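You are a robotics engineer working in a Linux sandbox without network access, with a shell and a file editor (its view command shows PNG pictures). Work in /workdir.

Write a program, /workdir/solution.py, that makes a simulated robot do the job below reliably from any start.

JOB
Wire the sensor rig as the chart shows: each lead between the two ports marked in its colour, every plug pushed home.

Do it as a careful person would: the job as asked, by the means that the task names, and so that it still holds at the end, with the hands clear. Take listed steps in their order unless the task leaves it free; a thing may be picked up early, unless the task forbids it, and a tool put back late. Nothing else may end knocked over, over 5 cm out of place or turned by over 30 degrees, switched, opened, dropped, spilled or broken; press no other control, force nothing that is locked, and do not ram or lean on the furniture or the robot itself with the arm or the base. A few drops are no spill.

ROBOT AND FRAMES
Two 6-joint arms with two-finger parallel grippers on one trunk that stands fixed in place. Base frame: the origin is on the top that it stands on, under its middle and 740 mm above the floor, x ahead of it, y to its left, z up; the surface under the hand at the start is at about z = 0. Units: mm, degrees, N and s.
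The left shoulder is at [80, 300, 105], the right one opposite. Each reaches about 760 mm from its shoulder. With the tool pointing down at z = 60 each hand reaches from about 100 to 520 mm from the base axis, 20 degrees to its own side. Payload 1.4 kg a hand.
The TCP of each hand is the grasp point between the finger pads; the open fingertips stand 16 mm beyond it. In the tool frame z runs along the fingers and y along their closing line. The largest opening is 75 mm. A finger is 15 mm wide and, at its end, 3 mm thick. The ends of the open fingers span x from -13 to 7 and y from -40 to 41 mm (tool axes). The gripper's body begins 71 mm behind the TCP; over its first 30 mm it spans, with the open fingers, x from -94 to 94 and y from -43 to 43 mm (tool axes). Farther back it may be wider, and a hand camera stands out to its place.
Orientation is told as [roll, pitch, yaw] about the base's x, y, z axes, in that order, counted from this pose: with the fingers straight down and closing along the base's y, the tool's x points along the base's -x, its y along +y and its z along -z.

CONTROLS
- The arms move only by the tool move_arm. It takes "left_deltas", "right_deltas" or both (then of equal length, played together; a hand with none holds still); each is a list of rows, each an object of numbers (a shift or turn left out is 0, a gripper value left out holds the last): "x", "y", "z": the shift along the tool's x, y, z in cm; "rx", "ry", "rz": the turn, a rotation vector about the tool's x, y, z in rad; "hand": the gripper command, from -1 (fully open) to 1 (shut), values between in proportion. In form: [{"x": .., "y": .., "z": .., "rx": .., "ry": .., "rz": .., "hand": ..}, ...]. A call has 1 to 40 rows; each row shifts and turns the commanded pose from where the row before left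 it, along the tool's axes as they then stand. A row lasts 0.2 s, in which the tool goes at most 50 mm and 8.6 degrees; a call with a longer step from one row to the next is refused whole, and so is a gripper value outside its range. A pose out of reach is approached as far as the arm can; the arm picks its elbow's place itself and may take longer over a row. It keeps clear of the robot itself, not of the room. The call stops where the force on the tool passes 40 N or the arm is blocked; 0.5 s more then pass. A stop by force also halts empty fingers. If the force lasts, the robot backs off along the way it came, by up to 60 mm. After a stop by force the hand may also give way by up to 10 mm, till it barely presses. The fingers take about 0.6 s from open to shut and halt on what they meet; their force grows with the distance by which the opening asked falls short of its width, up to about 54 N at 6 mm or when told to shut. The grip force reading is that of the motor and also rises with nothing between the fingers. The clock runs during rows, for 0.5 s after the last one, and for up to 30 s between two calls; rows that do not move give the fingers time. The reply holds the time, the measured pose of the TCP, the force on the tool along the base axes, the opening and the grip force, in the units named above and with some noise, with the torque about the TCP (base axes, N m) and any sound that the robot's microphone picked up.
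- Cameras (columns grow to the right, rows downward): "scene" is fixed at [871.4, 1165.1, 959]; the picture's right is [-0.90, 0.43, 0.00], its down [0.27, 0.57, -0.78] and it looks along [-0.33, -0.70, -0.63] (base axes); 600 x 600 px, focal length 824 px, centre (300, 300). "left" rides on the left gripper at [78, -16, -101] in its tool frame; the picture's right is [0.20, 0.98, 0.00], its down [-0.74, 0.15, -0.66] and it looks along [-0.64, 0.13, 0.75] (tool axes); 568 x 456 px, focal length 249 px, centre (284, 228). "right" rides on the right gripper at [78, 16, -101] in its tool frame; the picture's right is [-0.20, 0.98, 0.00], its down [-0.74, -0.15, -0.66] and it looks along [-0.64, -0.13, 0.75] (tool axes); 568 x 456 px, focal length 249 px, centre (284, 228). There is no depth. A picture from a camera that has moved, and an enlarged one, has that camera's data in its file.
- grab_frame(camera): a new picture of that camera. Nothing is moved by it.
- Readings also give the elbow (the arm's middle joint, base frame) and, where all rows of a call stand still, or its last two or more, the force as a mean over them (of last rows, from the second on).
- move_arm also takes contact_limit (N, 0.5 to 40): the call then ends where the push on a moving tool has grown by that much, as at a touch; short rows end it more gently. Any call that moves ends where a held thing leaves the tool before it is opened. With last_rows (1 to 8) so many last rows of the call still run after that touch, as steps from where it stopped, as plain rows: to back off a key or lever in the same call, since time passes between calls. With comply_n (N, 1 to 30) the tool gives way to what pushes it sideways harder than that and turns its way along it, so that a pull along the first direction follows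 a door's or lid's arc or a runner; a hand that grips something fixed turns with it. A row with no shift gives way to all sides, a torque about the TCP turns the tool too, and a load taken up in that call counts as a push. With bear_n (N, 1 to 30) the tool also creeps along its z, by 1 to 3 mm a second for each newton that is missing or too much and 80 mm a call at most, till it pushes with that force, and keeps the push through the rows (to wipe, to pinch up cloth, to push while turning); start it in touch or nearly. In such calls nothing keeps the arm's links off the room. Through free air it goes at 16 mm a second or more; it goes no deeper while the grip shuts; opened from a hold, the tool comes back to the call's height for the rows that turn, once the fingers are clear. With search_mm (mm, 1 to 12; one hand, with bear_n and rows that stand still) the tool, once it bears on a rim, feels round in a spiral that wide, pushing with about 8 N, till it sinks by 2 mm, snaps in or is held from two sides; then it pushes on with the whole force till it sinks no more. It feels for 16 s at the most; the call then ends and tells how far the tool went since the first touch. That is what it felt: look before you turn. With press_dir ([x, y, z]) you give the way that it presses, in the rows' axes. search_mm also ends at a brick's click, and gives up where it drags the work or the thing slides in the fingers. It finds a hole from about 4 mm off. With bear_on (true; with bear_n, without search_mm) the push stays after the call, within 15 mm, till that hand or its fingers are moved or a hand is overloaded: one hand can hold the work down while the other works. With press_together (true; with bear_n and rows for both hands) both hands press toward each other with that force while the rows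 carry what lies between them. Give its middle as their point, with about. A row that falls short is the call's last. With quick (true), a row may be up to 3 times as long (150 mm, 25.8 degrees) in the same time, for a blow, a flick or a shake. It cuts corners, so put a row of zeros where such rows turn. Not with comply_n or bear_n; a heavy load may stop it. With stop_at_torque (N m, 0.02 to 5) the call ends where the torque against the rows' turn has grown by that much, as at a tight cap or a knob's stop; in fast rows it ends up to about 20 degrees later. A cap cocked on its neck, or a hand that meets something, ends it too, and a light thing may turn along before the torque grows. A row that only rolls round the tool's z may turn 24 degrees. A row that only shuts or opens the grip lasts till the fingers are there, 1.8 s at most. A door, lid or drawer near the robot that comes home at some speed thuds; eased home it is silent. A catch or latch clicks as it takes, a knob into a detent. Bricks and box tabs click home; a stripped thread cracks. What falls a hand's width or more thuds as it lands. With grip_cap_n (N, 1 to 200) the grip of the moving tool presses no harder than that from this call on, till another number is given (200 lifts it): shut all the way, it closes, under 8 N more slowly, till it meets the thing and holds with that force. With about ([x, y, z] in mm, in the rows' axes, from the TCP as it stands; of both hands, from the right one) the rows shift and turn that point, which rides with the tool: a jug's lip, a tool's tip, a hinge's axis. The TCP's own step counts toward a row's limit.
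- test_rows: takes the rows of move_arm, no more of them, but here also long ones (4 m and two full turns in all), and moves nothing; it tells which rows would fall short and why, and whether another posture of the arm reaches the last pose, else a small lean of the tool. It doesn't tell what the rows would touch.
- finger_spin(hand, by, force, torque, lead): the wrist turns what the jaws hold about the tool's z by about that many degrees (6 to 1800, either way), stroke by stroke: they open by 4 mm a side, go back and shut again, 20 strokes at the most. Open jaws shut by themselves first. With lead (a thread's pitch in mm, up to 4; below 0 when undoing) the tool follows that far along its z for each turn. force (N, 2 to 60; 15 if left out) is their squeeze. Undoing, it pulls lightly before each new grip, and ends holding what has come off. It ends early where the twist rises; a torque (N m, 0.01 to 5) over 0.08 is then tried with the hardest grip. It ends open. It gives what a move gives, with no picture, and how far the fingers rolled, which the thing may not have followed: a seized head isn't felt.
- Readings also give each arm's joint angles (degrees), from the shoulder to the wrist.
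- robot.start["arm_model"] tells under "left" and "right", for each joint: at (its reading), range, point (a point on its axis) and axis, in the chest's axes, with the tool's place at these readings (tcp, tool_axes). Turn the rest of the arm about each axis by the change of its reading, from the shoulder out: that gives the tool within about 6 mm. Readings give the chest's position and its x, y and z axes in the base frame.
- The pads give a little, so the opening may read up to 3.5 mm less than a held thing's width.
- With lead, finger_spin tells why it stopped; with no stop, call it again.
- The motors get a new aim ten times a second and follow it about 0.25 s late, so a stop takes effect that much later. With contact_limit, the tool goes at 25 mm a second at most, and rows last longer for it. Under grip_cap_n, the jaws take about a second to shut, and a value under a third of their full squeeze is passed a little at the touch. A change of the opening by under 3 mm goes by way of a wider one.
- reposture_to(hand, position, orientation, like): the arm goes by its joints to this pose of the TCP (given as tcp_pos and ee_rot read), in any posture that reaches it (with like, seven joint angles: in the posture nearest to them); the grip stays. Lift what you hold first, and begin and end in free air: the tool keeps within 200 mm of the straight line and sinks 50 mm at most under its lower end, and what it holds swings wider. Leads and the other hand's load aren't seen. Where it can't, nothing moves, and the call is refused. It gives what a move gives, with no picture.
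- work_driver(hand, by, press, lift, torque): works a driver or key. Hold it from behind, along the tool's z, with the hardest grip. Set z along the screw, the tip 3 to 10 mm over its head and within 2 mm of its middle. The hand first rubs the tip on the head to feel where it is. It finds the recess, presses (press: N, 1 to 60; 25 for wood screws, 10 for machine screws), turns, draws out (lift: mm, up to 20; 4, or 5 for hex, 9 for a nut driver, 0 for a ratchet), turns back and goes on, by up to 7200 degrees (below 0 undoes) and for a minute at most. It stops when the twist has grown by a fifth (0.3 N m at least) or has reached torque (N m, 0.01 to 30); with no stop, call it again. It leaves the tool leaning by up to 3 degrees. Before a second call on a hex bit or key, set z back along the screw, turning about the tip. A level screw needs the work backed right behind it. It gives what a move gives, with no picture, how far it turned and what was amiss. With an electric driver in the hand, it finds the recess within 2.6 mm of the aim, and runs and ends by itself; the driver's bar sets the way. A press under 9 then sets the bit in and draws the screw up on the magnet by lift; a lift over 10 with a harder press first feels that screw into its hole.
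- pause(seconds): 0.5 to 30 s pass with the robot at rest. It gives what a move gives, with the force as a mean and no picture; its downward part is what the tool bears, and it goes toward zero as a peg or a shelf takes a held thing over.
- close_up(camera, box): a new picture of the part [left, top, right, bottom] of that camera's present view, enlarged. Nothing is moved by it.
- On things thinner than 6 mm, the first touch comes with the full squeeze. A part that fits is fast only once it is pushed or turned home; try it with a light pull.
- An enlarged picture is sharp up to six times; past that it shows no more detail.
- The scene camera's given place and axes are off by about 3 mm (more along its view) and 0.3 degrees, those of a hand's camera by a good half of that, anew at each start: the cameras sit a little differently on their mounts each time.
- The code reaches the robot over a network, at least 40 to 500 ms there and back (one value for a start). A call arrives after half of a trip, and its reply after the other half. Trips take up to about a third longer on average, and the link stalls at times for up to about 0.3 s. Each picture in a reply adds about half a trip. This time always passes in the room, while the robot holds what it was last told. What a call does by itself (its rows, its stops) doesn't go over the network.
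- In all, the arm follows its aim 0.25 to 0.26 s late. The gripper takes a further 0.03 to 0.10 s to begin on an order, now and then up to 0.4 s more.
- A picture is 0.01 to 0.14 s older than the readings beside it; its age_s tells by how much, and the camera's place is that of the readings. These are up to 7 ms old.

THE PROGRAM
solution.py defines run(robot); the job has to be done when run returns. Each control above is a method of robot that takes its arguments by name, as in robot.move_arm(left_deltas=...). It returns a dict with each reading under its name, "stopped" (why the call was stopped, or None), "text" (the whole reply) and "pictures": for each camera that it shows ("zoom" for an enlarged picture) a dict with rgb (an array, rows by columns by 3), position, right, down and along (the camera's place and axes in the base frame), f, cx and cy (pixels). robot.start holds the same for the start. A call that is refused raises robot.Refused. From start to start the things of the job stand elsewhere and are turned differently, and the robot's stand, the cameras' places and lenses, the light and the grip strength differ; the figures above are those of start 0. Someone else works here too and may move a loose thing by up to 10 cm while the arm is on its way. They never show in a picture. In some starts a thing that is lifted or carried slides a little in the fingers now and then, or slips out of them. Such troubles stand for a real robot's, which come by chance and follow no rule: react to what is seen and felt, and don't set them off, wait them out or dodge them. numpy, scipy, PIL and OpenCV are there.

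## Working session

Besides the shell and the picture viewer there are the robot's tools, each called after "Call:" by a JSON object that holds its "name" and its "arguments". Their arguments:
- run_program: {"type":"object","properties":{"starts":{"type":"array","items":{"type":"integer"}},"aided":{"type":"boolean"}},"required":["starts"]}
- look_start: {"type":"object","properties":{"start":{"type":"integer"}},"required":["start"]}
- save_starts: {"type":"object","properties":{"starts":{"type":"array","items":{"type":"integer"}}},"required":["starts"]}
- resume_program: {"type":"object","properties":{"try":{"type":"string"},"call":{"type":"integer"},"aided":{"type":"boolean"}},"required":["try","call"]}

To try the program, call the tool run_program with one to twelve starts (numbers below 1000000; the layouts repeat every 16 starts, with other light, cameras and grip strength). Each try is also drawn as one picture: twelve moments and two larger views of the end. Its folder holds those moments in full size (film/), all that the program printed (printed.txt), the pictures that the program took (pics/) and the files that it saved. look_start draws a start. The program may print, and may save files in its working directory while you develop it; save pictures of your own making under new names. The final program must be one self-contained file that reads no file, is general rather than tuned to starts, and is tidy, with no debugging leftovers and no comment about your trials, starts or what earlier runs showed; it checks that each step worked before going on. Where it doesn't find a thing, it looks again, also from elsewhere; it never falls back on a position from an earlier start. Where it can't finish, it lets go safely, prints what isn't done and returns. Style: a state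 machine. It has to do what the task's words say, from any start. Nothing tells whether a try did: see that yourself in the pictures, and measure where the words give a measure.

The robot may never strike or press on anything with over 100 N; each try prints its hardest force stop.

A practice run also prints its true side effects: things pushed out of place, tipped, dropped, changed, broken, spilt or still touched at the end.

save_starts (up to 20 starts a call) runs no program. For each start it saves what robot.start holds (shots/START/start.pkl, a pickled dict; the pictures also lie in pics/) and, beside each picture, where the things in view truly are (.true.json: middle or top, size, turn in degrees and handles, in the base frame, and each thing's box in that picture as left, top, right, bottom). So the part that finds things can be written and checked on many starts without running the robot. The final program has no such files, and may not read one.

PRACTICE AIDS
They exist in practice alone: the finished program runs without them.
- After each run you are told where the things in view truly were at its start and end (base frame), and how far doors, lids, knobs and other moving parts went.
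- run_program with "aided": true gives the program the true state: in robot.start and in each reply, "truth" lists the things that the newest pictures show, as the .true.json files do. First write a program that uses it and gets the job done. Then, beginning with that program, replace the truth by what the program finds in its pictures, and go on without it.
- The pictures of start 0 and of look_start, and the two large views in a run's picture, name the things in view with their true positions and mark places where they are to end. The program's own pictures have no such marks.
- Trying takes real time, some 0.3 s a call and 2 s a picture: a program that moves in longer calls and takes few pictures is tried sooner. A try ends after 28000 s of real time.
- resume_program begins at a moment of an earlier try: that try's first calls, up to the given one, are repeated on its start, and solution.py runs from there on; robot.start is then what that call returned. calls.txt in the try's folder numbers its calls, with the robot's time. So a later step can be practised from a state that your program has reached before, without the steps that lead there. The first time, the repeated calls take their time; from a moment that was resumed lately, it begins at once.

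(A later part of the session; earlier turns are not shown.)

```bash
cd /workdir && cat src/3_plug.py src/4_arm.py
```

```text
# ---------------------------------------------------------- plugs in pictures
# A plug's pose has its origin in the body's middle, x toward the tip, y across the width.

Fit = namedtuple("Fit", "pose quality")

# The place between the pads where a plug is taken, in the tool's frame.
PINCH = np.array([-4.0, 0.0, 11.0])
FINGERTIP = np.array([(-13.0, 0.0, 16.0), (7.0, 0.0, 16.0)])
# Points on a plug's axis before and behind its body: only the cable's end shows the paint.
BEYOND_ENDS = np.array([[(end * x, 0.0, 0.0) for x in range(18, 29, 2)] for end in (1, -1)])


def plug_parts(kind):
    """Points whose convex hulls are the body, the cable's sleeve and the metal tip."""
    def ring(x, radius):
        return heading(np.arange(0, 360, 15.0))[:, [2, 0, 1]] * radius + [x, 0, 0]

    ends, metal = (BODY / 2, BODY / 2 + kind.tip), np.array(kind.rim) / 2 - 1
    if kind is USB:
        ball = unit([v for v in product((0, 1, 2), repeat=3) if max(v) == 2])
        corner = np.array([BODY, kind.width, kind.thickness]) / 2 - 1.9 + 1.7 * ball
        body = np.vstack([corner * signs for signs in product((-1, 1), repeat=3)])
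        tip = np.array(list(product(ends, (-metal[1], metal[1]), (-metal[0], metal[0]))))
    else:
        body = np.vstack([ring(end * (BODY / 2 - 0.1 - inset), kind.width / 2 - 0.75 + inset)
                          for end in (-1, 1) for inset in (0, 0.6)])
        tip = np.vstack([ring(x, metal[0]) for x in ends])
    return body, np.vstack([ring(-BODY / 2, 3.6), ring(-BODY / 2 - SLEEVE, 2.3)]), tip


PARTS = {kind: plug_parts(kind) for kind in (USB, SYNC, POWER, JACK)}


def tip_of(kind):
    return np.array([BODY / 2 + kind.tip, 0.0, 0.0])


def seated(port, spin=0.0):
    """The pose of a plug that is home in its port."""
    return frame(euler("ZY", spin, 90.0), PORTS[port] + UP * BODY / 2)


def plug_angle(held):
    """How far a held plug points from the fingers' direction toward the camera's side."""
    return float(np.degrees(np.arctan2(held[0, 0], held[2, 0])))


def overhang(held):
    """How far a held plug's body stands out beyond the fingertips."""
    return BODY / 2 - apply(invert(held), FINGERTIP)[:, 0].max()


def outline(view, pose, kind):
    """Points of the plug's model on the paint's outline, and the outward directions in the picture."""
    hulls = []
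    for part in PARTS[kind]:
        pixels = view.project(apply(pose, part)).astype(np.float32)
        order = cv2.convexHull(pixels, returnPoints=False)[:, 0]
        hulls.append((part[np.r_[order, order[0]]], pixels[np.r_[order, order[0]]]))
    if apply(invert(pose), view.pose[:3, 3])[0] < BODY / 2:
        hulls.pop()
    scale, points, normals = view.scale(pose[:3, 3]), [], []
    for loop, pixels in hulls[:2]:
        sides = np.diff(pixels, axis=0)
        walked = np.r_[0, np.cumsum(np.linalg.norm(sides, axis=1) + 1e-6)]
        marks = np.arange(0, walked[-1], 1.3 * scale)
        side = np.searchsorted(walked, marks, "right") - 1
        share = ((marks - walked[side]) / np.diff(walked)[side])[:, None]
        free = np.array([all(cv2.pointPolygonTest(other, place, True) < -0.8 * scale
                             for _, other in hulls if other is not pixels)
                         for place in (pixels[side] + share * sides[side]).tolist()])
        points.append((loop[side] + share * (loop[side + 1] - loop[side]))[free])
        normals.append(unit(sides[side][:, ::-1] * [1, -1] + 1e-9)[free])
    return np.vstack(points), np.vstack(normals)


def edge_offsets(view, mask, pixels, normals, reach):
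    """How far along each normal the paint ends, in pixels; NaN where it doesn't within reach."""
    reach, band = int(np.ceil(reach)), 4
    steps = np.arange(-reach - band, reach + band + 1)
    lines = pixels[:, None] + steps[None, :, None] * normals[:, None]
    total = np.cumsum(at_pixels(mask, lines), 1)
    drop = (2 * total[:, band:-band] - total[:, :-2 * band] - total[:, 2 * band:]) / band
    edge = np.argmax(drop - 0.2 * abs(steps[band:-band]) / reach, 1)
    change = np.sum(np.diff(at_pixels(view.shades, lines), axis=1) ** 2, -1)
    middles = steps[:-1] + 0.5
    offsets = steps[band + edge] + 0.5
    for _ in range(2):
        weights = change * np.exp(-0.5 * ((middles - offsets[:, None]) / 1.5) ** 2) + 1e-9
        offsets = weights @ middles / weights.sum(1)
    return np.where(drop[np.arange(len(edge)), edge] > 0.6, offsets, np.nan)


def fit_outline(view, mask, kind, expected, spread, start=(0, 0, 0, 0, 0, 0)):
    """Fit the plug's outline to the paint, with its pose within about `spread` of `expected`."""
    x, quality = np.array(start, float), 0.0
    for reach in (4.0, 2.5, 1.2, 0.7):
        pose = expected @ nudge(x)
        if not view.shows(pose[:3, 3]) or view.local(pose[:3, 3])[2] < 60:
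            return Fit(pose, 0.0)
        points, normals = outline(view, pose, kind)
        scale, pixels = view.scale(pose[:3, 3]), view.project(apply(pose, points))
        offsets = edge_offsets(view, mask, pixels, normals, max(reach * scale, 2))
        found = np.isfinite(offsets)
        if found.sum() < 12:
            return Fit(pose, 0.0)
        hidden = ~found & (at_pixels(mask, pixels) == UNSURE)
        levels, noise = (np.sum(pixels * normals, 1) + offsets)[found], max(0.14 * reach * scale, 0.7)

        def misses(y):
            off = np.sum(view.project(apply(expected @ nudge(y), points[found])) * normals[found], 1) - levels
            return np.r_[np.sign(off) * np.sqrt(np.log1p((off / noise) ** 2)), 2.5 * y / spread]

        result = least_squares(misses, x, x_scale=[1, 1, 1, 4, 3, 3], max_nfev=8, ftol=1e-3)
        x, quality = result.x, np.sum(abs(result.fun[:-6]) < 1.4) / (len(points) - 0.6 * hidden.sum())
    pose = expected @ nudge(x)
    ahead, behind = at_pixels(mask, view.project(apply(pose, BEYOND_ENDS))).mean(1)
    return Fit(pose, quality * (1.0 if behind > ahead + 0.1 else 0.5))


def hull_mask(view, points, grow=0):
    """The pixels that the convex hull of these points covers."""
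    mask = np.zeros(view.rgb.shape[:2], np.uint8)
    ahead = points[view.local(points)[:, 2] > 20]
    if len(ahead) > 2:
        hull = cv2.convexHull(np.clip(view.project(ahead), -2e4, 2e4).astype(np.int32))
        cv2.fillConvexPoly(mask, hull, 1)
        if grow >= 1:
            cv2.polylines(mask, [hull], True, 1, 2 * int(grow))
    return mask > 0


def support(points):
    """The height of the table or the rig under these points."""
    heights = np.zeros(np.shape(points)[:-1])
    for low, high in BLOCKS:
        over = np.all((points[..., :2] > low[:2]) & (points[..., :2] < high[:2]), -1)
        heights = np.maximum(heights, over * high[2])
    return heights


def resting_places(view, pixel, lift):
    """Where a thing seen at this pixel may be, if its middle is `lift` above what it lies on."""
    low = view.on_level(pixel, min(support(view.on_level(pixel, lift)), PLATE[1, 2]) + lift)
    on_top = view.on_level(pixel, TOP + lift)
    sight = np.linspace(on_top, low, 12)
    if support(on_top) < TOP:
        return [low]
    return [on_top] if np.any(sight[:, 2] < support(sight)) else [low, on_top]


def lowered(view, pose, kind):
    """The pose moved along the line of sight to the nearest place where the plug rests on something."""
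    shares = np.arange(-0.3, 0.12, 0.002)
    shifts = shares[:, None] * (pose[:3, 3] - view.pose[:3, 3])
    points = apply(pose, np.vstack([part[::3] for part in PARTS[kind]])) + shifts[:, None]
    sunk = np.max([-points[..., 2]] + [-1.5 - box_distance(points, block) for block in BLOCKS[:-1]]
                  + [-box_distance(points, PLATE)], 0).max(-1) > 0
    landings = np.nonzero(sunk[1:] & ~sunk[:-1])[0]
    return shifted(pose, shifts[landings[np.argmin(abs(shares[landings]))]]) if len(landings) else pose


def thick_spots(view, mask, kind):
    """Places where the paint is as thick as a plug's body, the most plug-like first."""
    mask = cv2.morphologyEx((mask > UNSURE).astype(np.uint8), cv2.MORPH_CLOSE, np.ones((2, 2), np.uint8))
    depth = cv2.GaussianBlur(cv2.distanceTransform(mask, cv2.DIST_L2, 5), (0, 0), 1.0)
    spots = []
    for pixel, radius in peaks(depth, 1.4, 3):
        place = resting_places(view, pixel, kind.thickness / 2)[0]
        radius = (radius + 0.2) / view.scale(place)
        if 2.9 < radius < 1.1 * kind.width and all(np.linalg.norm(place - p) > 22 for _, p in spots):
            spots.append((abs(np.log(radius / (0.45 * kind.width))), place))
    return [place for _, place in sorted(spots, key=lambda spot: spot[0])]


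def lying_poses(view, mask, kind, near):
    """The best poses for a plug that lies flat near this place, one for each way round."""
    image, grid = view.flat(frame(p=near), (48, 48), 1.0, mask.astype(np.float32))
    x, y = np.meshgrid(*[np.arange(-30.0, 31.0)] * 2)
    ranked = []
    for facing in np.arange(0, 360, 10.0):
        along, across = np.moveaxis(np.stack([x, y], -1) @ euler("Z", facing)[:2, :2], -1, 0)
        outside = np.maximum(abs(along) - BODY / 2, abs(across) - kind.width / 2)
        sleeve = (abs(along + BODY / 2 + SLEEVE / 2) <= SLEEVE / 2 + 2) & (abs(across) < 3.5)
        pattern = np.where(sleeve | (outside < 0), 1.0, -0.7 * ((outside > 1.5) & (outside < 8)))
        scores = cv2.matchTemplate(image, pattern.astype(np.float32), cv2.TM_CCORR)
        _, score, _, (column, row) = cv2.minMaxLoc(scores)
        ranked.append((score, facing, grid[row + 30, column + 30]))
    ranked.sort(key=lambda entry: -entry[0])
    reverse = next(entry for entry in ranked if abs(wrap(entry[1] - ranked[0][1])) > 120)
    return [frame(euler("Z", facing), middle) for _, facing, place in (ranked[0], reverse)
            for middle in resting_places(view, view.project(place), kind.thickness / 2)]


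def best(*fits):
    return max(fits, key=lambda fit: fit.quality)


def fit_loose_plug(view, mask, kind, near, known=None):
    """The pose of a loose plug near this place: lying flat, or else on its edge, leaning or as `known`."""
    flat, rolls = lying_poses(view, mask, kind, near), 1.0 if kind is USB else 0.01
    spread = np.array([30, 30, 1.2, 5 * rolls, 3, 30])
    fit = best(*(fit_outline(view, mask, kind, pose, spread) for pose in flat))
    if kind is USB and fit.quality < 0.85:
        edge = frame(euler("X", 90.0), UP * (kind.width - kind.thickness) / 2)
        fit = best(fit, *(fit_outline(view, mask, kind, pose @ edge, spread[[0, 2, 1, 3, 5, 4]]) for pose in flat))
    if fit.quality < 0.75:
        spread = np.array([30, 30, 20, 80 * rolls, 40, 30])
        leans = [(0, 35), (0, -35)] + [(45, 0), (-45, 0)] * (kind is USB)
        other = best(*(fit_outline(view, mask, kind, pose, spread, [0, 0, 0, roll, pitch, 0])
                       for pose in flat for roll, pitch in leans))
        if known is not None:
            other = best(other, *(fit_outline(view, mask, kind, known, spread / 2, [0, *shift, 0, 0, 0])
                                  for shift in ((0, 0), (5, 0), (-5, 0), (0, 5), (0, -5))))
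        if other.quality > fit.quality + 0.1:
            return Fit(lowered(view, other.pose, kind), other.quality)
    return fit


def fit_standing_plug(view, mask, port):
    """The pose of a plug that stands in this port, home or not."""
    spread = np.array([15, 1, 1, 0.01, 2, 2])
    return best(*(fit_outline(view, mask, PORT_KINDS[port], seated(port), spread, [-lift, 0, 0, 0, 0, 0])
                  for lift in (0, 6)))


def clutter(view, plug, kind):
    """Points of cables and of other plugs close beside this plug."""
    mask = view.labels > BARE
    for part in (*PARTS[kind], BEYOND_ENDS[1] - [8, 0, 0]):
        mask &= ~hull_mask(view, apply(plug, part), (1.5 + 3 * (len(part) < 8)) * view.scale(plug[:3, 3]))
    image, grid = view.flat(frame(p=plug[:3, 3]), (44, 44), 2.0, mask.astype(np.float32))
    return grid[image > 0.5]


def contrast(view, direction, blur):
    """How sharply the picture changes along this direction, from 0 to 1."""
    shades = cv2.GaussianBlur(np.log(view.shades + 10), (0, 0), blur)
    slope = sum(cv2.Sobel(shades, cv2.CV_32F, *order) * part / 8 for order, part in zip(((1, 0), (0, 1)), direction))
    step = 2.5 * blur * np.linalg.norm(slope, axis=-1)
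    return step / (step + 0.3)


def plug_edges(kind, on_edge):
    """Edges of a plug that is seen from its z side, as rows of points.

    Each end of a part gives its near and its far rim; then come the parts' flanks.
    """
    order = slice(None, None, -1 if on_edge else 1)
    body = np.array([kind.width, kind.thickness])[order] / 2 - 0.4
    metal = np.array(kind.rim[::-1])[order] / 2 - 1
    end, tip, flat = BODY / 2 - 0.4, BODY / 2 + kind.tip, kind is USB

    def rims(x, half, across, flat):
        across = np.array(across)
        rise = half[1] * (1.0 if flat else np.sqrt(1 - across ** 2))
        return [np.stack(np.broadcast_arrays(x, half[0] * across, side * rise), -1) for side in (1, -1)]

    def flanks(xs, halves, rise):
        return [np.linspace(*np.c_[xs, np.multiply(side, halves), [side * rise * flat] * 2], 6) for side in (-1, 1)]

    middle, sides = np.linspace(-0.6, 0.7, 6), np.outer((-1, 1), np.array([0.55, 0.65, 0.75]) + 0.17 * flat).ravel()
    ends = (rims(tip - 0.2, metal * (1.0 if flat else 0.5), middle, flat) + rims(end, body, sides, flat)
            + rims(-end, body, (-0.7, -0.6, 0.6, 0.68, 0.76, 0.84), flat) + rims(-end, body, middle, flat)
            + rims(-BODY / 2 - SLEEVE, (2.4, 2.4), middle, False))
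    return np.array(ends + flanks((tip - 2, tip - 0.5 * kind.tip), [metal[0]] * 2, metal[1])
                    + flanks((13, 8), [body[0] + 0.3] * 2, body[1] - 1.3) + flanks((-19, -24), (3.1, 2.4), 0)
                    + [np.linspace((-12, 0, body[1]), (10, 0, body[1]), 6)])


def fit_held_plug(view, mask, kind, tool, expected, spread):
    """The held plug's pose in the tool's frame, from the edges of its parts.

    It may differ from the expected pose by about `spread`: in its angle, and with its tip across
    the line of sight, along it and toward a finger.  The quality is how much of it shows the paint.
    """
    on_edge = abs(expected[1, 1]) < 0.7
    roll = frame(euler("X", 90.0 * on_edge))
    expected, camera = expected @ invert(roll), apply(invert(tool), view.pose[:3, 3])
    edges = plug_edges(kind, on_edge) * [1, 1, np.sign(apply(invert(expected), camera)[2])]
    middle, ahead = view.project(apply(tool @ expected, [(0, 0, 0), (5, 0, 0)]))
    along, scale = unit(ahead - middle), view.scale(apply(tool, PINCH))
    nose = np.array([BODY / 2, 0, 0])
    sight = unit(apply(expected, nose) - camera)
    moves = np.array([unit(np.cross([0, 1, 0], sight)), sight, [0, 1, 0]])

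    def poses_of(x):
        return placed(euler("Y", x[:, 0]) @ expected[:3, :3], nose, apply(expected, nose) + x[:, 1:] @ moves)

    def judge(x, blur):
        poses = poses_of(x)
        world = tool @ poses
        pixels = view.project(np.einsum("nij,kmj->knmi", world[:, :3, :3], edges, optimize=True) + world[:, None, :3, 3])
< truncated lines 294-310 >
...ores)[:kept]
        pose, quality = poses_of(x[top[:10]].mean(0, keepdims=True))[0], paint[top[0]]
        x = x[random.choice(top, 2500)] + random.normal(size=(2500, 4)) * blur * [3, 0.6, 2.5, 0.5]
    return Fit(pose @ roll, quality)
# -------------------------------------------------------------------- the arm

class Chain:
    """One arm's kinematics in the base frame, as its motors read it."""

    def __init__(self, model, chest):
        joints = [i for i, (low, high) in enumerate(model["range"]) if high > low]
        self.low, self.high = np.array(model["range"])[joints].T
        self.axes = unit(np.array(model["axis"])[joints])
        self.points = np.array(model["point"])[joints] + chest
        self.home = frame(Rotation.from_matrix(np.array(model["tool_axes"]).T).as_matrix(),
                          np.add(model["tcp"], chest))
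        self.start = np.array(model["at"])[joints]
        self.home, self.axes, self.points = self.unfold(-self.start)
        self.wrist = np.array([self.points[5, 0], self.points[0, 1], self.points[5, 2]])

    def unfold(self, q):
        """The tool's pose, and each joint's axis and a point on it."""
        q = np.asarray(q, float)
        T, axes, points = frame(p=np.zeros(q.shape[:-1] + (3,))), [], []
        for i, (axis, point) in enumerate(zip(self.axes, self.points)):
            axes.append(T[..., :3, :3] @ axis)
            points.append(T[..., :3, :3] @ point + T[..., :3, 3])
            K, angle = np.cross(np.eye(3), axis), np.radians(q[..., i, None, None])
            R = np.eye(3) + np.sin(angle) * K + (1 - np.cos(angle)) * (K @ K)
            T = T @ placed(R, point, point)
        return T @ self.home, np.stack(axes, -2), np.stack(points, -2)

    def forward(self, q):
        return self.unfold(q)[0]

    def inverse(self, T):
        """The left arm's joint angles for the pose; one that is too far gives a straight elbow."""
        moved = T @ invert(self.home)
        wrist = moved[..., :3, :3] @ self.wrist + moved[..., :3, 3] - self.points[0]
        swing = -azimuth(wrist)
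        M = euler("Z", swing) @ moved[..., :3, :3]
        pitch = np.arctan2(-M[..., 0, 1], -M[..., 2, 1])
        shoulder, upper, fore, hand = np.diff([*self.points[:4], self.wrist], axis=0) @ [1j, 0, 1]
        span = wrist[..., 2] + 1j * np.hypot(wrist[..., 0], wrist[..., 1]) - shoulder - hand * np.exp(1j * pitch)
        cosine = (abs(span) ** 2 - abs(upper) ** 2 - abs(fore) ** 2) / (2 * abs(upper * fore))
        elbow = np.arccos(np.clip(cosine, -1, 1)) - np.angle(fore / upper)
        lift = np.angle(span / (upper + fore * np.exp(1j * elbow)))
        rest = [lift, elbow, pitch - lift - elbow, np.arccos(np.clip(M[..., 1, 1], -1, 1)),
                np.arctan2(-M[..., 1, 0], M[..., 1, 2])]
        return wrap(np.stack([swing, *np.degrees(rest)], -1))

    def slack(self, q):
        """How far the joints are from their limits, and the elbow from being straight or folded."""
        elbow = np.minimum(q[..., 2] - STRAIGHT_ELBOW, FOLDED_ELBOW - q[..., 2])
        return np.minimum(np.minimum(q - self.low, self.high - q).min(-1), elbow)

    def within(self, q, margin=0.5):
        return np.clip(q, self.low + margin, self.high - margin)


STRAIGHT_ELBOW, FOLDED_ELBOW = 32.0, 141.0
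JOINT_STIFFNESS = np.array([80.0, 80.0, 80.0, 10.0, 10.0, 10.0])
ROW_STEP, ROW_TURN, MAX_ROWS = 45.0, 8.2, 40
FULL_OPENING = 75.0
TOOL_DOWN = np.diag([-1.0, 1.0, -1.0])
LENS = np.array([78.0, -16.0, -101.0])
# How far the calibration may stray: the stand's pose, the joints' zeros, the camera's mount.
CALIBRATION_SPREAD = np.array([30, 30, 8, 1.2, 1.2, 10] + [1.2] * 5 + [2.0] + [1.5] * 3 + [0.25] * 3)


class Blocked(Exception):
    """The arm was stopped, or could not go where it was sent."""


class Arm:
    """An arm that is moved in the rig's frame, as far as it has been calibrated to it."""

    def __init__(self, robot, side, sounds):
        self.robot, self.side, self.sounds = robot, side, sounds
        self.chain = Chain(robot.start["arm_model"][side], np.array(robot.start["chest position"]))
        self.note(robot.start)
        self.aim, self.goal, self.trim = self.read, self.q, np.zeros(3)
        self.mount = invert(self.read) @ camera_pose(robot.start["pictures"][side])
        self.anchor(np.eye(4))

    # calibration

    def anchor(self, stand):
        """Start a calibration from this guess of the base frame's pose."""
        self.stand, self.errors, self.sightings = stand, np.zeros(len(CALIBRATION_SPREAD)), []

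    def base(self, errors=None):
        return nudge((self.errors if errors is None else errors)[:6]) @ self.stand

    def tool(self, q=None, errors=None):
        errors = self.errors if errors is None else errors
        return self.base(errors) @ self.chain.forward((self.q if q is None else q) + errors[6:12])

    def lens(self, errors=None):
        """The hand camera's pose in the tool's frame."""
        return self.mount @ nudge((self.errors if errors is None else errors)[12:])

    def learn(self, view, pixels):
        """Refit the calibration with ports that the hand camera sees from here."""
        self.sightings += [(self.q, PORTS[port], (pixel - view.centre) / view.focal)
                           for port, pixel in pixels.items()]
        q, ports, bearings = (np.array(column) for column in zip(*self.sightings))

        def misses(errors):
            cameras = self.tool(q, errors) @ self.lens(errors)
            local = np.einsum("nij,ni->nj", cameras[:, :3, :3], ports - cameras[:, :3, 3])
            return np.r_[(local[:, :2] - bearings * local[:, 2:]).ravel(), errors / CALIBRATION_SPREAD]

        self.errors = least_squares(misses, self.errors, loss="soft_l1", f_scale=1.5, ftol=1e-4).x

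    def joints(self, T):
        return self.chain.inverse(invert(self.base()) @ T) - self.errors[6:12]

    def foot(self):
        return apply(self.base(), self.chain.points[0]) * [1, 1, 0]

    def wrist_motors(self, T):
        """Where the fourth and the fifth joint's motors are when the tool is at this pose."""
        return apply(self.base(), self.chain.unfold(self.joints(T))[2][..., 3:5, :])

    # motion

    def note(self, reply):
        rpy = reply[self.side + "_ee_rot"]
        self.read = frame(euler("xyz", *rpy) @ TOOL_DOWN, reply[self.side + "_tcp_pos"])
        self.q = self.chain.inverse(self.read)
        self.opening = reply[self.side + "_opening"]

    def call(self, control, **arguments):
        """Use one of the robot's controls and note its reply."""
        try:
            reply = getattr(self.robot, control)(**arguments)
        except self.robot.Refused as refusal:
            raise Blocked from refusal
        self.note(reply)
        self.sounds.append(str(reply.get("heard", "")))
        blocked = reply["stopped"] or any("out of reach" in key for key in reply)
        if blocked or control == "reposture_to":
            self.aim, self.goal, self.trim = self.read, self.q, np.zeros(3)
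        if blocked:
            raise Blocked

    def play(self, rows, **options):
        for first in range(0, len(rows), MAX_ROWS):
            self.call("move_arm", **{self.side + "_deltas": rows[first:first + MAX_ROWS]}, **options)

    def reposture(self, T):
        """Let the robot find its own way to the pose."""
        q = self.chain.within(self.joints(T))
        T = self.chain.forward(q)
        angles = Rotation.from_matrix(T[:3, :3] @ TOOL_DOWN).as_euler("xyz", degrees=True)
        self.call("reposture_to", hand=self.side, position=T[:3, 3].tolist(), orientation=angles.tolist(),
                  like=np.insert(q, 2, 0.0).tolist())

    def follow(self, path, step=ROW_STEP, rest=0, lean=0.0, opening=None):
        """Go through these joint angles, with the commands beyond them by `lean`."""
        rows, last = [], self.aim
        for pose in shifted(self.chain.forward(self.chain.within(np.array(path) + lean)), self.trim):
            distance, angle = separation(last, pose)
            count = int(max(distance / step, angle / ROW_TURN)) + 1
            for part in between(last, pose, np.arange(1, count + 1) / count):
                change = invert(last) @ part
                values = np.r_[change[:3, 3] / 10, turn_vector(change[:3, :3])]
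                rows.append(dict(zip(("x", "y", "z", "rx", "ry", "rz"), values.tolist())))
                last = part
        if opening is not None:
            rows[0]["hand"] = self.hand_value(opening)
        self.aim, self.goal = last, path[-1]
        self.play(rows + [{"x": 0.0}] * rest)

    def leaning(self, q, force, point):
        """What the soft joints' commands must add for a tool's point to press with this force."""
        T, axes, points = self.chain.unfold(q)
        levers = np.cross(axes, apply(T, point) - points) / 1000
        return np.degrees(levers @ (self.base()[:3, :3].T @ force) / JOINT_STIFFNESS)

    def straight(self, start, T, step=ROW_STEP):
        distance, angle = separation(self.tool(start), T)
        count = int(max(distance / (0.95 * step), angle / (0.95 * ROW_TURN))) + 1
        poses = between(self.tool(start), T, np.arange(1, count + 1) / count)
        return list(self.chain.within(self.joints(poses)))

    def line(self, T, step=ROW_STEP, **options):
        self.follow(self.straight(self.goal, T, step), step, **options)

    def swing(self, start, end, height):
        """A way by the joints that keeps the tool above `height`."""
        fine = self.chain.forward(start + np.linspace(0, 1, 21)[:, None] * (end - start))
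        distances, angles = np.array([separation(a, b) for a, b in zip(fine, fine[1:])]).T
        work = np.r_[0, np.cumsum(np.maximum(distances / ROW_STEP, angles / ROW_TURN) + 1e-6)]
        count = int(work[-1] / 0.92) + 1
        shares = np.interp(np.arange(1, count + 1) / count * work[-1], work, np.linspace(0, 1, 21))
        poses = self.tool(start + shares[:, None] * (end - start))
        floor = min(height, self.tool(start)[2, 3], self.tool(end)[2, 3])
        poses[:, 2, 3] = np.maximum(poses[:, 2, 3], floor)
        return list(self.chain.within(self.joints(poses)))

    def raised(self, T, height, reach=1000.0):
        """Joint angles for the pose lifted to `height`, drawn in to `reach` or as far as the arm needs."""
        inward = (self.foot() - T[:3, 3]) * [1, 1, 0]
        insets = np.arange(0, 200, 10)[:, None] + max(np.linalg.norm(inward) - reach, 0)
        q = self.joints(shifted(T, max(height - T[2, 3], 0) * UP + insets * unit(inward)))
        return self.chain.within(q[np.argmax(q[:, 2] > STRAIGHT_ELBOW + 2)], 2.0)

    def settle(self, tolerance, tries=2):
        """Work off what the soft joints lack of their goal."""
        for _ in range(tries):
            lack = (self.chain.forward(self.goal) - self.read)[:3, 3]
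            if np.linalg.norm(lack) < tolerance:
                break
            if np.linalg.norm(lack) < 8.0:
                self.trim = np.clip(self.trim + 0.7 * lack, -6.0, 6.0)
            self.follow([self.goal])

    def seek(self, force, width):
        """Feel round for the hole under the held thing and push it in; True if that came to an end."""
        try:
            self.play([{"x": 0.0}], bear_n=force, search_mm=width, press_dir=(-self.tool()[2, :3]).tolist())
        except Blocked:
            return True
        return False

    def press(self, growth):
        """Push down until the force has grown by this much; the push ends with the stop."""
        try:
            for limit in (growth, 1.0, 0.5):
                self.play([dict(zip("xyz", (-0.4 * self.tool()[2, :3]).tolist()))] * 12, contact_limit=limit)
        except Blocked:
            return
        self.reposture(self.tool())

    @staticmethod
    def hand_value(opening):
        return float(np.clip(1 - 2 * opening / FULL_OPENING, -1, 1))

    def grip(self, opening, cap=None):
        options = {} if cap is None else {"grip_cap_n": cap}
        self.play([{"hand": self.hand_value(opening)}], **options)


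TABLE_STEP = 4.0
TABLE = np.stack(np.meshgrid(np.arange(-460, 461, TABLE_STEP), np.arange(-360, 201, TABLE_STEP), [3.0]), -1)[:, :, 0]


class Eyes:
    """The scene camera and the working hand's camera."""

    def __init__(self, robot, arm):
        self.robot, self.arm = robot, arm
        self.first = {name: robot.start["pictures"][name] for name in ("scene", arm.side)}
        self.gains = {name: white_balance(picture["rgb"]) for name, picture in self.first.items()}
        self.scene_pose = None
        self.table = np.zeros(TABLE.shape[:2], np.uint8)

    def view_of(self, camera, picture):
        if camera == "scene":
            pose = self.arm.base() @ camera_pose(picture) if self.scene_pose is None else self.scene_pose
        else:
            self.arm.q = self.arm.chain.inverse(camera_pose(picture) @ invert(self.arm.mount))
            pose = self.arm.tool() @ self.arm.lens()
        rgb = cv2.transform(np.asarray(picture["rgb"]), np.diag(self.gains[camera]))
        return View(rgb, pose, picture["f"], (picture["cx"] - 0.5, picture["cy"] - 0.5))

    def field(self, camera):
        """What the camera covers from where it is now, without taking a picture."""
        picture = self.first[camera]
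        if camera == "scene":
            return self.view_of(camera, picture)
        return View(picture["rgb"], self.arm.tool() @ self.arm.lens(), picture["f"],
                    (picture["cx"] - 0.5, picture["cy"] - 0.5))

    def noted(self, view):
        """Enter what the view shows in the map of the table."""
        if len(self.arm.sightings) >= 20:
            labels = view.labels_at(TABLE, TABLE_STEP / 2)
            self.table = np.where(labels > 0, labels, self.table)
        return view

    def free_table(self, points):
        """How far bare table has been seen all round these points."""
        room = cv2.distanceTransform((self.table == BARE).astype(np.uint8), cv2.DIST_L2, 5)
        return TABLE_STEP * at_pixels(room, (points - TABLE[0, 0])[..., :2] / TABLE_STEP)

    def take(self, control, **arguments):
        reply = getattr(self.robot, control)(**arguments)
        self.arm.sounds.append(str(reply.get("heard", "")))
        return reply["pictures"]

    def look(self, camera):
        return self.noted(self.view_of(camera, self.take("grab_frame", camera=camera)[camera]))

    def look_at(self, camera, point, radius):
        """An enlarged view of what lies within `radius` of the point."""
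        field = self.field(camera)
        share = np.clip(2 * radius * field.scale(point) / field.size.min(), 1 / 6, 1)
        size = np.round(share * field.size)
        corner = np.clip(np.round(field.project(point) - size / 2), 0, field.size - size)
        pictures = self.take("close_up", camera=camera, box=[*corner.tolist(), *(corner + size).tolist()])
        return self.noted(self.view_of(camera, pictures["zoom"]))
```

```bash
cd /workdir && sed -n 286,313p src/3_plug.py; cat src/5_plan.py
```

```text
    def poses_of(x):
        return placed(euler("Y", x[:, 0]) @ expected[:3, :3], nose, apply(expected, nose) + x[:, 1:] @ moves)

    def judge(x, blur):
        poses = poses_of(x)
        world = tool @ poses
        pixels = view.project(np.einsum("nij,kmj->knmi", world[:, :3, :3], edges, optimize=True) + world[:, None, :3, 3])
        before = np.sum((camera - poses[:, :3, 3]) * poses[:, :3, 0], -1)[:, None, None]
        tip, front, rear = (np.where(shows, pixels[far], pixels[far - 1]) for shows, far in (
            (before > tip_of(kind)[0], 1), (before > BODY / 2, 3), (before < -BODY / 2, 5)))
        ends, sides = contrast(view, along, blur), contrast(view, along[::-1] * [1, -1], blur)
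        soft, step = cv2.GaussianBlur(mask, (0, 0), blur), 2 * blur * along
        terms = [(10, ends, tip), (10, ends, front), (8, ends, rear), (8, ends, pixels[6]), (10, ends, pixels[8]),
                 (8, soft, front - step), (-8, soft, front + step), (4, soft, rear + step), (-4, soft, rear - step),
                 (6, soft, pixels[16])] + [(5, sides, flank) for flank in pixels[10:16]]
        strays = np.c_[x[:, 0], ((poses - expected) @ [*tip_of(kind), 1])[:, :3] @ moves.T] / spread
        return (sum(weight * at_pixels(image, places).mean(-1) for weight, image, places in terms)
                - 0.5 * np.sum(strays ** 2, -1)), at_pixels(mask, pixels[16]).mean(-1)

    random = np.random.default_rng(0)
    x = random.normal(size=(8000, 4)) * (1.2 * spread + np.array([0, 1, 1, 0]) * spread[0] * kind.tip / 90)
    for blur, kept in ((1.0, 150), (0.6, 80), (0.35, 40), (0.22, 25), (0.16, 15)):
        scores, paint = judge(x, max(blur * scale, 0.8))
        top = np.argsort(-scores)[:kept]
        pose, quality = poses_of(x[top[:10]].mean(0, keepdims=True))[0], paint[top[0]]
        x = x[random.choice(top, 2500)] + random.normal(size=(2500, 4)) * blur * [3, 0.6, 2.5, 0.5]
    return Fit(pose @ roll, quality)
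# ------------------------------------------------------------------- planning

Grasp = namedtuple("Grasp", "pose above opening cost usable")
Stroke = namedtuple("Stroke", "site outside poses tip push")

CABLE_REACH = 310.0
GRASP_TILT, GRASP_SLIDE = 5.0, -12.0
# A plug's lean from upright while it is turned in a corner and the tool keeps its tilt.
LEANS = np.array([56.0, 43.0, 30.0, 30.0, 30.0, 30.0])
# The share that is made by then of the tool's own turn, and of the plug's way into the grip.
TILT_SHARES = np.array([0.0, 0.0, 0.0, 0.35, 0.7, 1.0])
SINK_SHARES = np.array([0.0, 0.1, 0.2, 0.45, 0.75, 1.0])
# A plug turns in the grip about this point of its own; it is to end at this angle and depth.
PIVOT, LAST_ANGLE, LAST_DEPTH = np.array([-12.0, 0.0, 0.0]), 6.0, 12.0
MOTOR_RADIUS = 58.0
# Corners that a plug can be turned in, as (x, y, z, azimuth into the wall): under the blocks'
# tall walls, and under the plate's low edge, which the fingers can pass over.
WALLS = [(-153, -78, 8, 0), (153, -78, 8, 180), (-153, -66, 8, 0), (153, -66, 8, 180),
         (-149, 72, 8, 0), (149, 72, 8, 180), (-108, -33, 8, -90), (0, -33, 8, -90), (108, -33, 8, -90),
         (-175, -74, 0, 0), (175, -74, 0, 180), (-175, -10, 0, 0), (175, -10, 0, 180)]


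def hand_spheres(opening):
    """The hand, its camera and the wrist as spheres (x, y, z, radius) in the tool's frame."""
    finger = np.array([(-11.5, 14.5, 1.5), (-3, 14.5, 1.5), (5.5, 14.5, 1.5), (4.5, 6, 3), (-5, 6, 3),
                       (-19, 6, 3), (3, -5, 5), (-13, -5, 5), (-31, -4, 4), (1, -20, 8), (-22, -20, 8),
                       (-50, -19, 6), (-2, -42, 12), (-36, -42, 12), (-69, -36, 8), (-88, -52, 10)])
    spheres = [(x, side * (opening / 2 + r), z, r) for side in (-1, 1) for x, z, r in finger]
    spheres += [(x, y, -78, 22) for x in (-72, -44, -16) for y in (-22, 22)]
    return np.array(spheres + [(*LENS, 21), (40, -10, -112, 10), (-44, 0, -120, 35), (-44, 0, -166, 62)])


class Room:
    """What stands round the arm, and the plans that keep clear of it."""

    def __init__(self, arm):
        self.arm = arm
        self.chart = None
        self.standing = {}

    def columns(self):
        """Round things as (foot, radius, height, lean): the robot's own parts, and plugs in ports."""
        foot, base = self.arm.foot(), self.arm.base()
        post, other_foot = base[:3, 3], apply(base, self.arm.chain.points[0] * [1, -1, 0])
        own = [(foot, 72.0, 120.0, 0.0), (foot, 48.0, 170.0, 0.0), (other_foot, 85.0, 900.0, 0.0),
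               (post, 54.0, 75.0, 0.0), (post + 19 * base[:3, 0], 30.0, 900.0, -0.315 * base[:3, 0])]
        return own + [(PORTS[port], PORT_KINDS[port].width / 2, TOP + BODY + SLEEVE + 4, 0.0)
                      for port in self.standing]

    def distance(self, points, blocks=BLOCKS):
        distances = [points[..., 2]] + [box_distance(points, block) for block in blocks]
        for foot, radius, height, lean in self.columns():
            aside = np.linalg.norm((points - foot - lean * points[..., 2:])[..., :2], axis=-1) - radius
            over = points[..., 2] - height
            distances.append(np.where(over > 0, np.hypot(np.maximum(aside, 0), over), aside))
        if self.chart is None:
            distances.append(190.0 - points[..., 1])
        else:
            sheet = np.array([[*-CHART_HALF, -120], [*CHART_HALF, 4]])
            distances.append(box_distance(apply(invert(self.chart), points), sheet))
        return np.min(distances, 0)

    def clearance(self, T, opening, blocks=BLOCKS):
        """The gap between the hand, at each of these poses, and everything else."""
        spheres = hand_spheres(opening)
        centres = np.einsum("...ij,mj->...mi", T[..., :3, :3], spheres[:, :3]) + T[..., None, :3, 3]
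        return np.minimum((self.distance(centres, blocks) - spheres[:, 3]).min(-1),
                          self.distance(self.arm.wrist_motors(T)).min(-1) - MOTOR_RADIUS)

    def slack(self, T):
        return self.arm.chain.slack(self.arm.joints(T))

    def route(self, T, height):
        """Joint angles up to `height`, across and down to the pose; drawn in where room is short."""
        arm, ways = self.arm, []
        for cost, (reach, drift) in enumerate(((1000, 0), (420, 0), (340, 0), (1000, 70), (1000, 140), (300, 140))):
            up, over = (arm.raised(shifted(end, -drift * heading(azimuth(end[:3, 3]))), height, reach)
                        for end in (arm.tool(arm.goal), T))
            way = arm.straight(arm.goal, arm.tool(up)) + arm.swing(up, over, height) + arm.straight(over, T)
            lack = np.maximum(12 - self.clearance(arm.tool(np.array(way)), arm.opening), 0)
            ways.append((np.sum(lack ** 2) / 10 + cost, way))
            if not lack.any():
                break
        return min(ways, key=lambda way: way[0])[1]

    def inward(self, place):
        return azimuth(self.arm.foot() - place)

    def viewpoint(self, target, distance=230.0, slew=0.0, tilt=None, lowest=125.0):
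        """A pose from which the hand camera sees the target, clear of the fingers."""
        slews, tilts, distances = np.array(list(product(
            range(-90, 91, 15), range(-70, 31, 5), range(150, 460, 20))), float).T
        R = tool_axes(self.inward(target) + slews, tilts)
        sight = R @ unit([-0.32, 0.065, 1.0])
        poses = frame(R, target - distances[:, None] * sight - R @ LENS)
        slant = np.degrees(np.arccos(-sight[:, 2])) / 4 if tilt is None else abs(tilts - tilt)
        costs = slant + abs(distances - distance) / 8 + abs(slews - slew) / 3
        usable = np.nonzero((self.slack(poses) > 3) & (poses[:, 2, 3] > lowest))[0]
        usable = usable[np.argsort(costs[usable])][:400]
        clear = usable[self.clearance(poses[usable], FULL_OPENING) > 15]
        return poses[clear[0]] if len(clear) else None

    def grasp(self, plug, kind, refused=(), beside=np.zeros((0, 3)), like=None):
        """The best way to take a lying plug; it is `usable` if the plug can be turned from it."""
        flips, skews, tilts, rolls, slides = np.array(list(product(
            (0, 180), (0, 12, -12, 24, -24, 36, -36), range(-45, 26, 5),
            (0, 10, -10, 20, -20), (0, -3, 5, 10))), float).T
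        axis = plug[:3, 0]
        level = euler("ZY", azimuth(axis), -np.degrees(np.arcsin(axis[2])))
        on_edge = abs(plug[:3, 1] @ level[:, 2]) > 0.85
        width = kind.thickness if on_edge else kind.width
        R = level @ euler("X", rolls) @ tool_axes(flips + skews, tilts)
        poses = placed(R, PINCH, plug[:3, 3] + (GRASP_SLIDE + slides[:, None]) * axis)
        underside = (kind.thickness + kind.width - width) / 2
        depth = (level[:, 2] @ R) @ (FINGERTIP - PINCH).T
        sink = np.maximum(depth.min(1) + underside + 2.0, -6) * np.cos(np.radians(rolls)) ** 2
        poses = shifted(poses, -sink[:, None] * level[:, 2])
        lift = unit(UP - R[:, :, 1] * R[:, 2:, 1])
        aboves = shifted(poses, 35 * lift)
        usable = (flips == 0) & (tilts >= -5) & (slides < 10)
        costs = (0.4 * abs(tilts - GRASP_TILT) + 0.9 * abs(skews) + 0.8 * abs(rolls) + 1.5 * abs(slides)
                 + 30 * ~usable + 10 * (flips > 0))
        for pose in refused:
            costs += 40 * (np.sum(R * pose[:3, :3], (1, 2)) > 2.9)
        if like is not None:
            costs += 12 * (np.sum(R * like[:3, :3], (1, 2)) < 2.8)
        reachable = np.nonzero((self.slack(poses) > 2.5) & (self.slack(aboves) > 0))[0]
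        choice = None
        for chunk in np.array_split(reachable[np.argsort(costs[reachable])], len(reachable) // 200 + 1):
            if not len(chunk) or choice is not None and choice.cost < costs[chunk[0]]:
                break
            for gap in (8.0, 4.5):
                room = np.min([self.clearance(shifted(poses[chunk], up * lift[chunk]), width + 2 * gap)
                               for up in (8.5, 20, 35)], 0)
                x, y, _ = np.moveaxis((beside - poses[chunk, None, :3, 3]) @ R[chunk], -1, 0)
                swept = np.sum((abs(x + 3) < 12) & (abs(y) < width / 2 + gap + 3), -1)
                total = (costs[chunk] + 2 * (8 - gap) + 5 * np.maximum(5 - room, 0) + 1000 * (room < 0.5)
                         + np.minimum(1.5 * swept, 60))
                i = chunk[np.argmin(total)]
                if total.min() < (1000 if choice is None else choice.cost):
                    choice = Grasp(poses[i], aboves[i], width + 2 * gap, total.min(), bool(usable[i]))
        return choice

    def stroke(self, held, kind, tether, refused):
        """An arc round the held plug's tip, in the corner under a wall, that swings the plug upright."""
        angle, pivot = plug_angle(held), apply(held, PIVOT)
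        low = angle < 52
        sites, skews, steeper, last_tilts, run_ups = np.array(list(product(
            [i for i, wall in enumerate(WALLS) if low == (wall[2] == 0)],
            (0, 10, -10, 20, -20), (0, 8, -6), (9, 3, -3, -10), (65, 30)))).T
        nooks, intos = np.array(WALLS, float)[sites, :3], np.array(WALLS, float)[sites, 3]
        tilts = np.clip(LEANS[0] - steeper - angle, -44, np.minimum(last_tilts, -5))
        leans = np.minimum(LEANS[:, None], angle + tilts)
        leans[0] = angle + tilts
        leans += TILT_SHARES[:, None] * (LAST_ANGLE + last_tilts - leans[-1])
        tilts = tilts + TILT_SHARES[:, None] * (last_tilts - tilts)
        sinks = SINK_SHARES * max(pivot[2] - PIVOT[0] - LAST_DEPTH, 1.5)
        tips = pivot + (tip_of(kind)[0] - PIVOT[0] - sinks[:, None, None]) * euler("Y", leans - tilts)[..., 2]
        places = nooks + (kind.rim[0] / 2 - 1) * (
            abs(np.sin(np.radians(leans)))[..., None] * UP - np.cos(np.radians(leans))[..., None] * heading(intos))
        places[0] += (1.5 if low else 5.0) * UP - 9 * heading(intos)
        R = tool_axes(intos + skews, tilts)
        poses = frame(R, places - np.einsum("...ij,...j", R, tips))
        outside = shifted(poses[0], run_ups[:, None] * (0.45 * UP - heading(intos + skews)))
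        room = np.minimum(self.clearance(np.array([outside, poses[0]]), self.arm.opening).min(0),
                          self.clearance(poses[[2, -1]], self.arm.opening, BLOCKS[:-1] * low).min(0))
        slack = np.minimum(self.slack(poses).min(0), self.slack(outside))
        costs = (np.linalg.norm(places[0] - self.arm.tool()[:3, 3], axis=-1) / 12 + 0.6 * abs(skews)
                 + 0.8 * abs(steeper) - last_tilts + 3 * np.maximum(7 - room, 0) + (0.05 if low else -0.25) * run_ups
                 + 6 * np.sum(sites[:, None] == refused, -1) + 30 * (intos == -90) + 6 * (nooks[:, 1] > 0)
                 + 3 * np.maximum(12 - slack, 0) + 1000 * ((room < 0) | (slack < 2)))
        if tether is not None:
            costs += np.maximum(np.linalg.norm(places[0] - tether, axis=-1) - CABLE_REACH + 60, 0)
        i = np.argmin(costs)
        if costs[i] > 900:
            return None
        return Stroke(sites[i], outside[i], poses[:, i], apply(held, tip_of(kind)), heading(intos[i]))

    def seating(self, held, kind, port):
        """The tool's pose that puts the held plug home in the port with the least twist, or None."""
        spins = np.arange(0, 360, 180.0 if kind is USB else 7.5)
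        poses = np.array([seated(port, spin) for spin in spins]) @ invert(held)
        room = self.clearance(shifted(poses, 4 * UP), self.arm.opening + 10)
        slack = np.minimum(self.slack(poses), self.slack(shifted(poses, (kind.tip + 15) * UP)))
        twists = wrap(azimuth(poses[:, :3, 0]) - azimuth(self.arm.tool(self.arm.goal)[:3, 0]))
        costs = (abs(twists) / 8 + 2 * np.maximum(10 - room, 0) + np.maximum(10 - slack, 0)
                 + 1000 * ((slack < 1) | (room < -2)))
        return poses[np.argmin(costs)] if costs.min() < 1000 else None

    def lay_down(self, held, kind, tether, refused, free_table):
        """A pose that lays the held plug on free table, where it can be taken well."""
        here, angle = self.arm.tool() @ held, plug_angle(held)
        level = np.clip(np.sign(angle) * 90 - angle, -45, 25)
        xs, ys, slews, tilts = np.array(list(product(range(-380, 381, 20), range(-260, 121, 20), range(-100, 101, 20),
                                                     np.unique([level, min(level, -5), level / 2]))), float).T
        places = np.stack([xs, ys, np.full_like(xs, kind.thickness / 2 + 3)], -1)
        facings = self.inward(places) + slews
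        poses = placed(tool_axes(facings + 180 * (angle < 0), tilts), held[:3, 3], places)
        lowest = poses[:, 2:3, :3] @ np.vstack([FINGERTIP, *(apply(held, part) for part in PARTS[kind])]).T
        poses = shifted(poses, (1 - lowest.min(-1) - poses[:, 2:3, 3]) * UP)
        retakes = [placed(tool_axes(facings + slip, 0.0), PINCH, places) for slip in (-12, 12)]
        ways = places - here[:3, 3]
        costs = (np.linalg.norm(ways, axis=1) / 10 + abs(wrap(facings - azimuth(here[:3, 0]))) / 5
                 + abs(wrap(facings - azimuth(ways))) / 10 + abs(slews) / 8 + abs(tilts - level) / 2
                 + np.maximum(45 - free_table(places + 8 * heading(facings)), 0))
        for place in refused:
            costs += 30 * (np.linalg.norm(places - place, axis=1) < 50)
        if tether is not None:
            spans = np.linalg.norm(places - tether, axis=1)
            costs += (np.maximum(spans - CABLE_REACH + 20, 0) + np.maximum(260 - spans, 0) / 4
                      + abs(wrap(facings - azimuth(places - tether))) / 3)
        good = (self.slack(poses) > 3) & (self.slack(retakes[0]) > 3) & (self.slack(retakes[1]) > 3)
        good &= (box_distance(places, PLATE) > 40) & (self.distance(places + 60 * UP) > 55)
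        for i in np.nonzero(good)[0][np.argsort(costs[good])][:300]:
            if min(self.clearance(shifted(T[i], 12 * UP), 30.0) for T in (poses, *retakes)) > 6:
                return poses[i]
        return None
```

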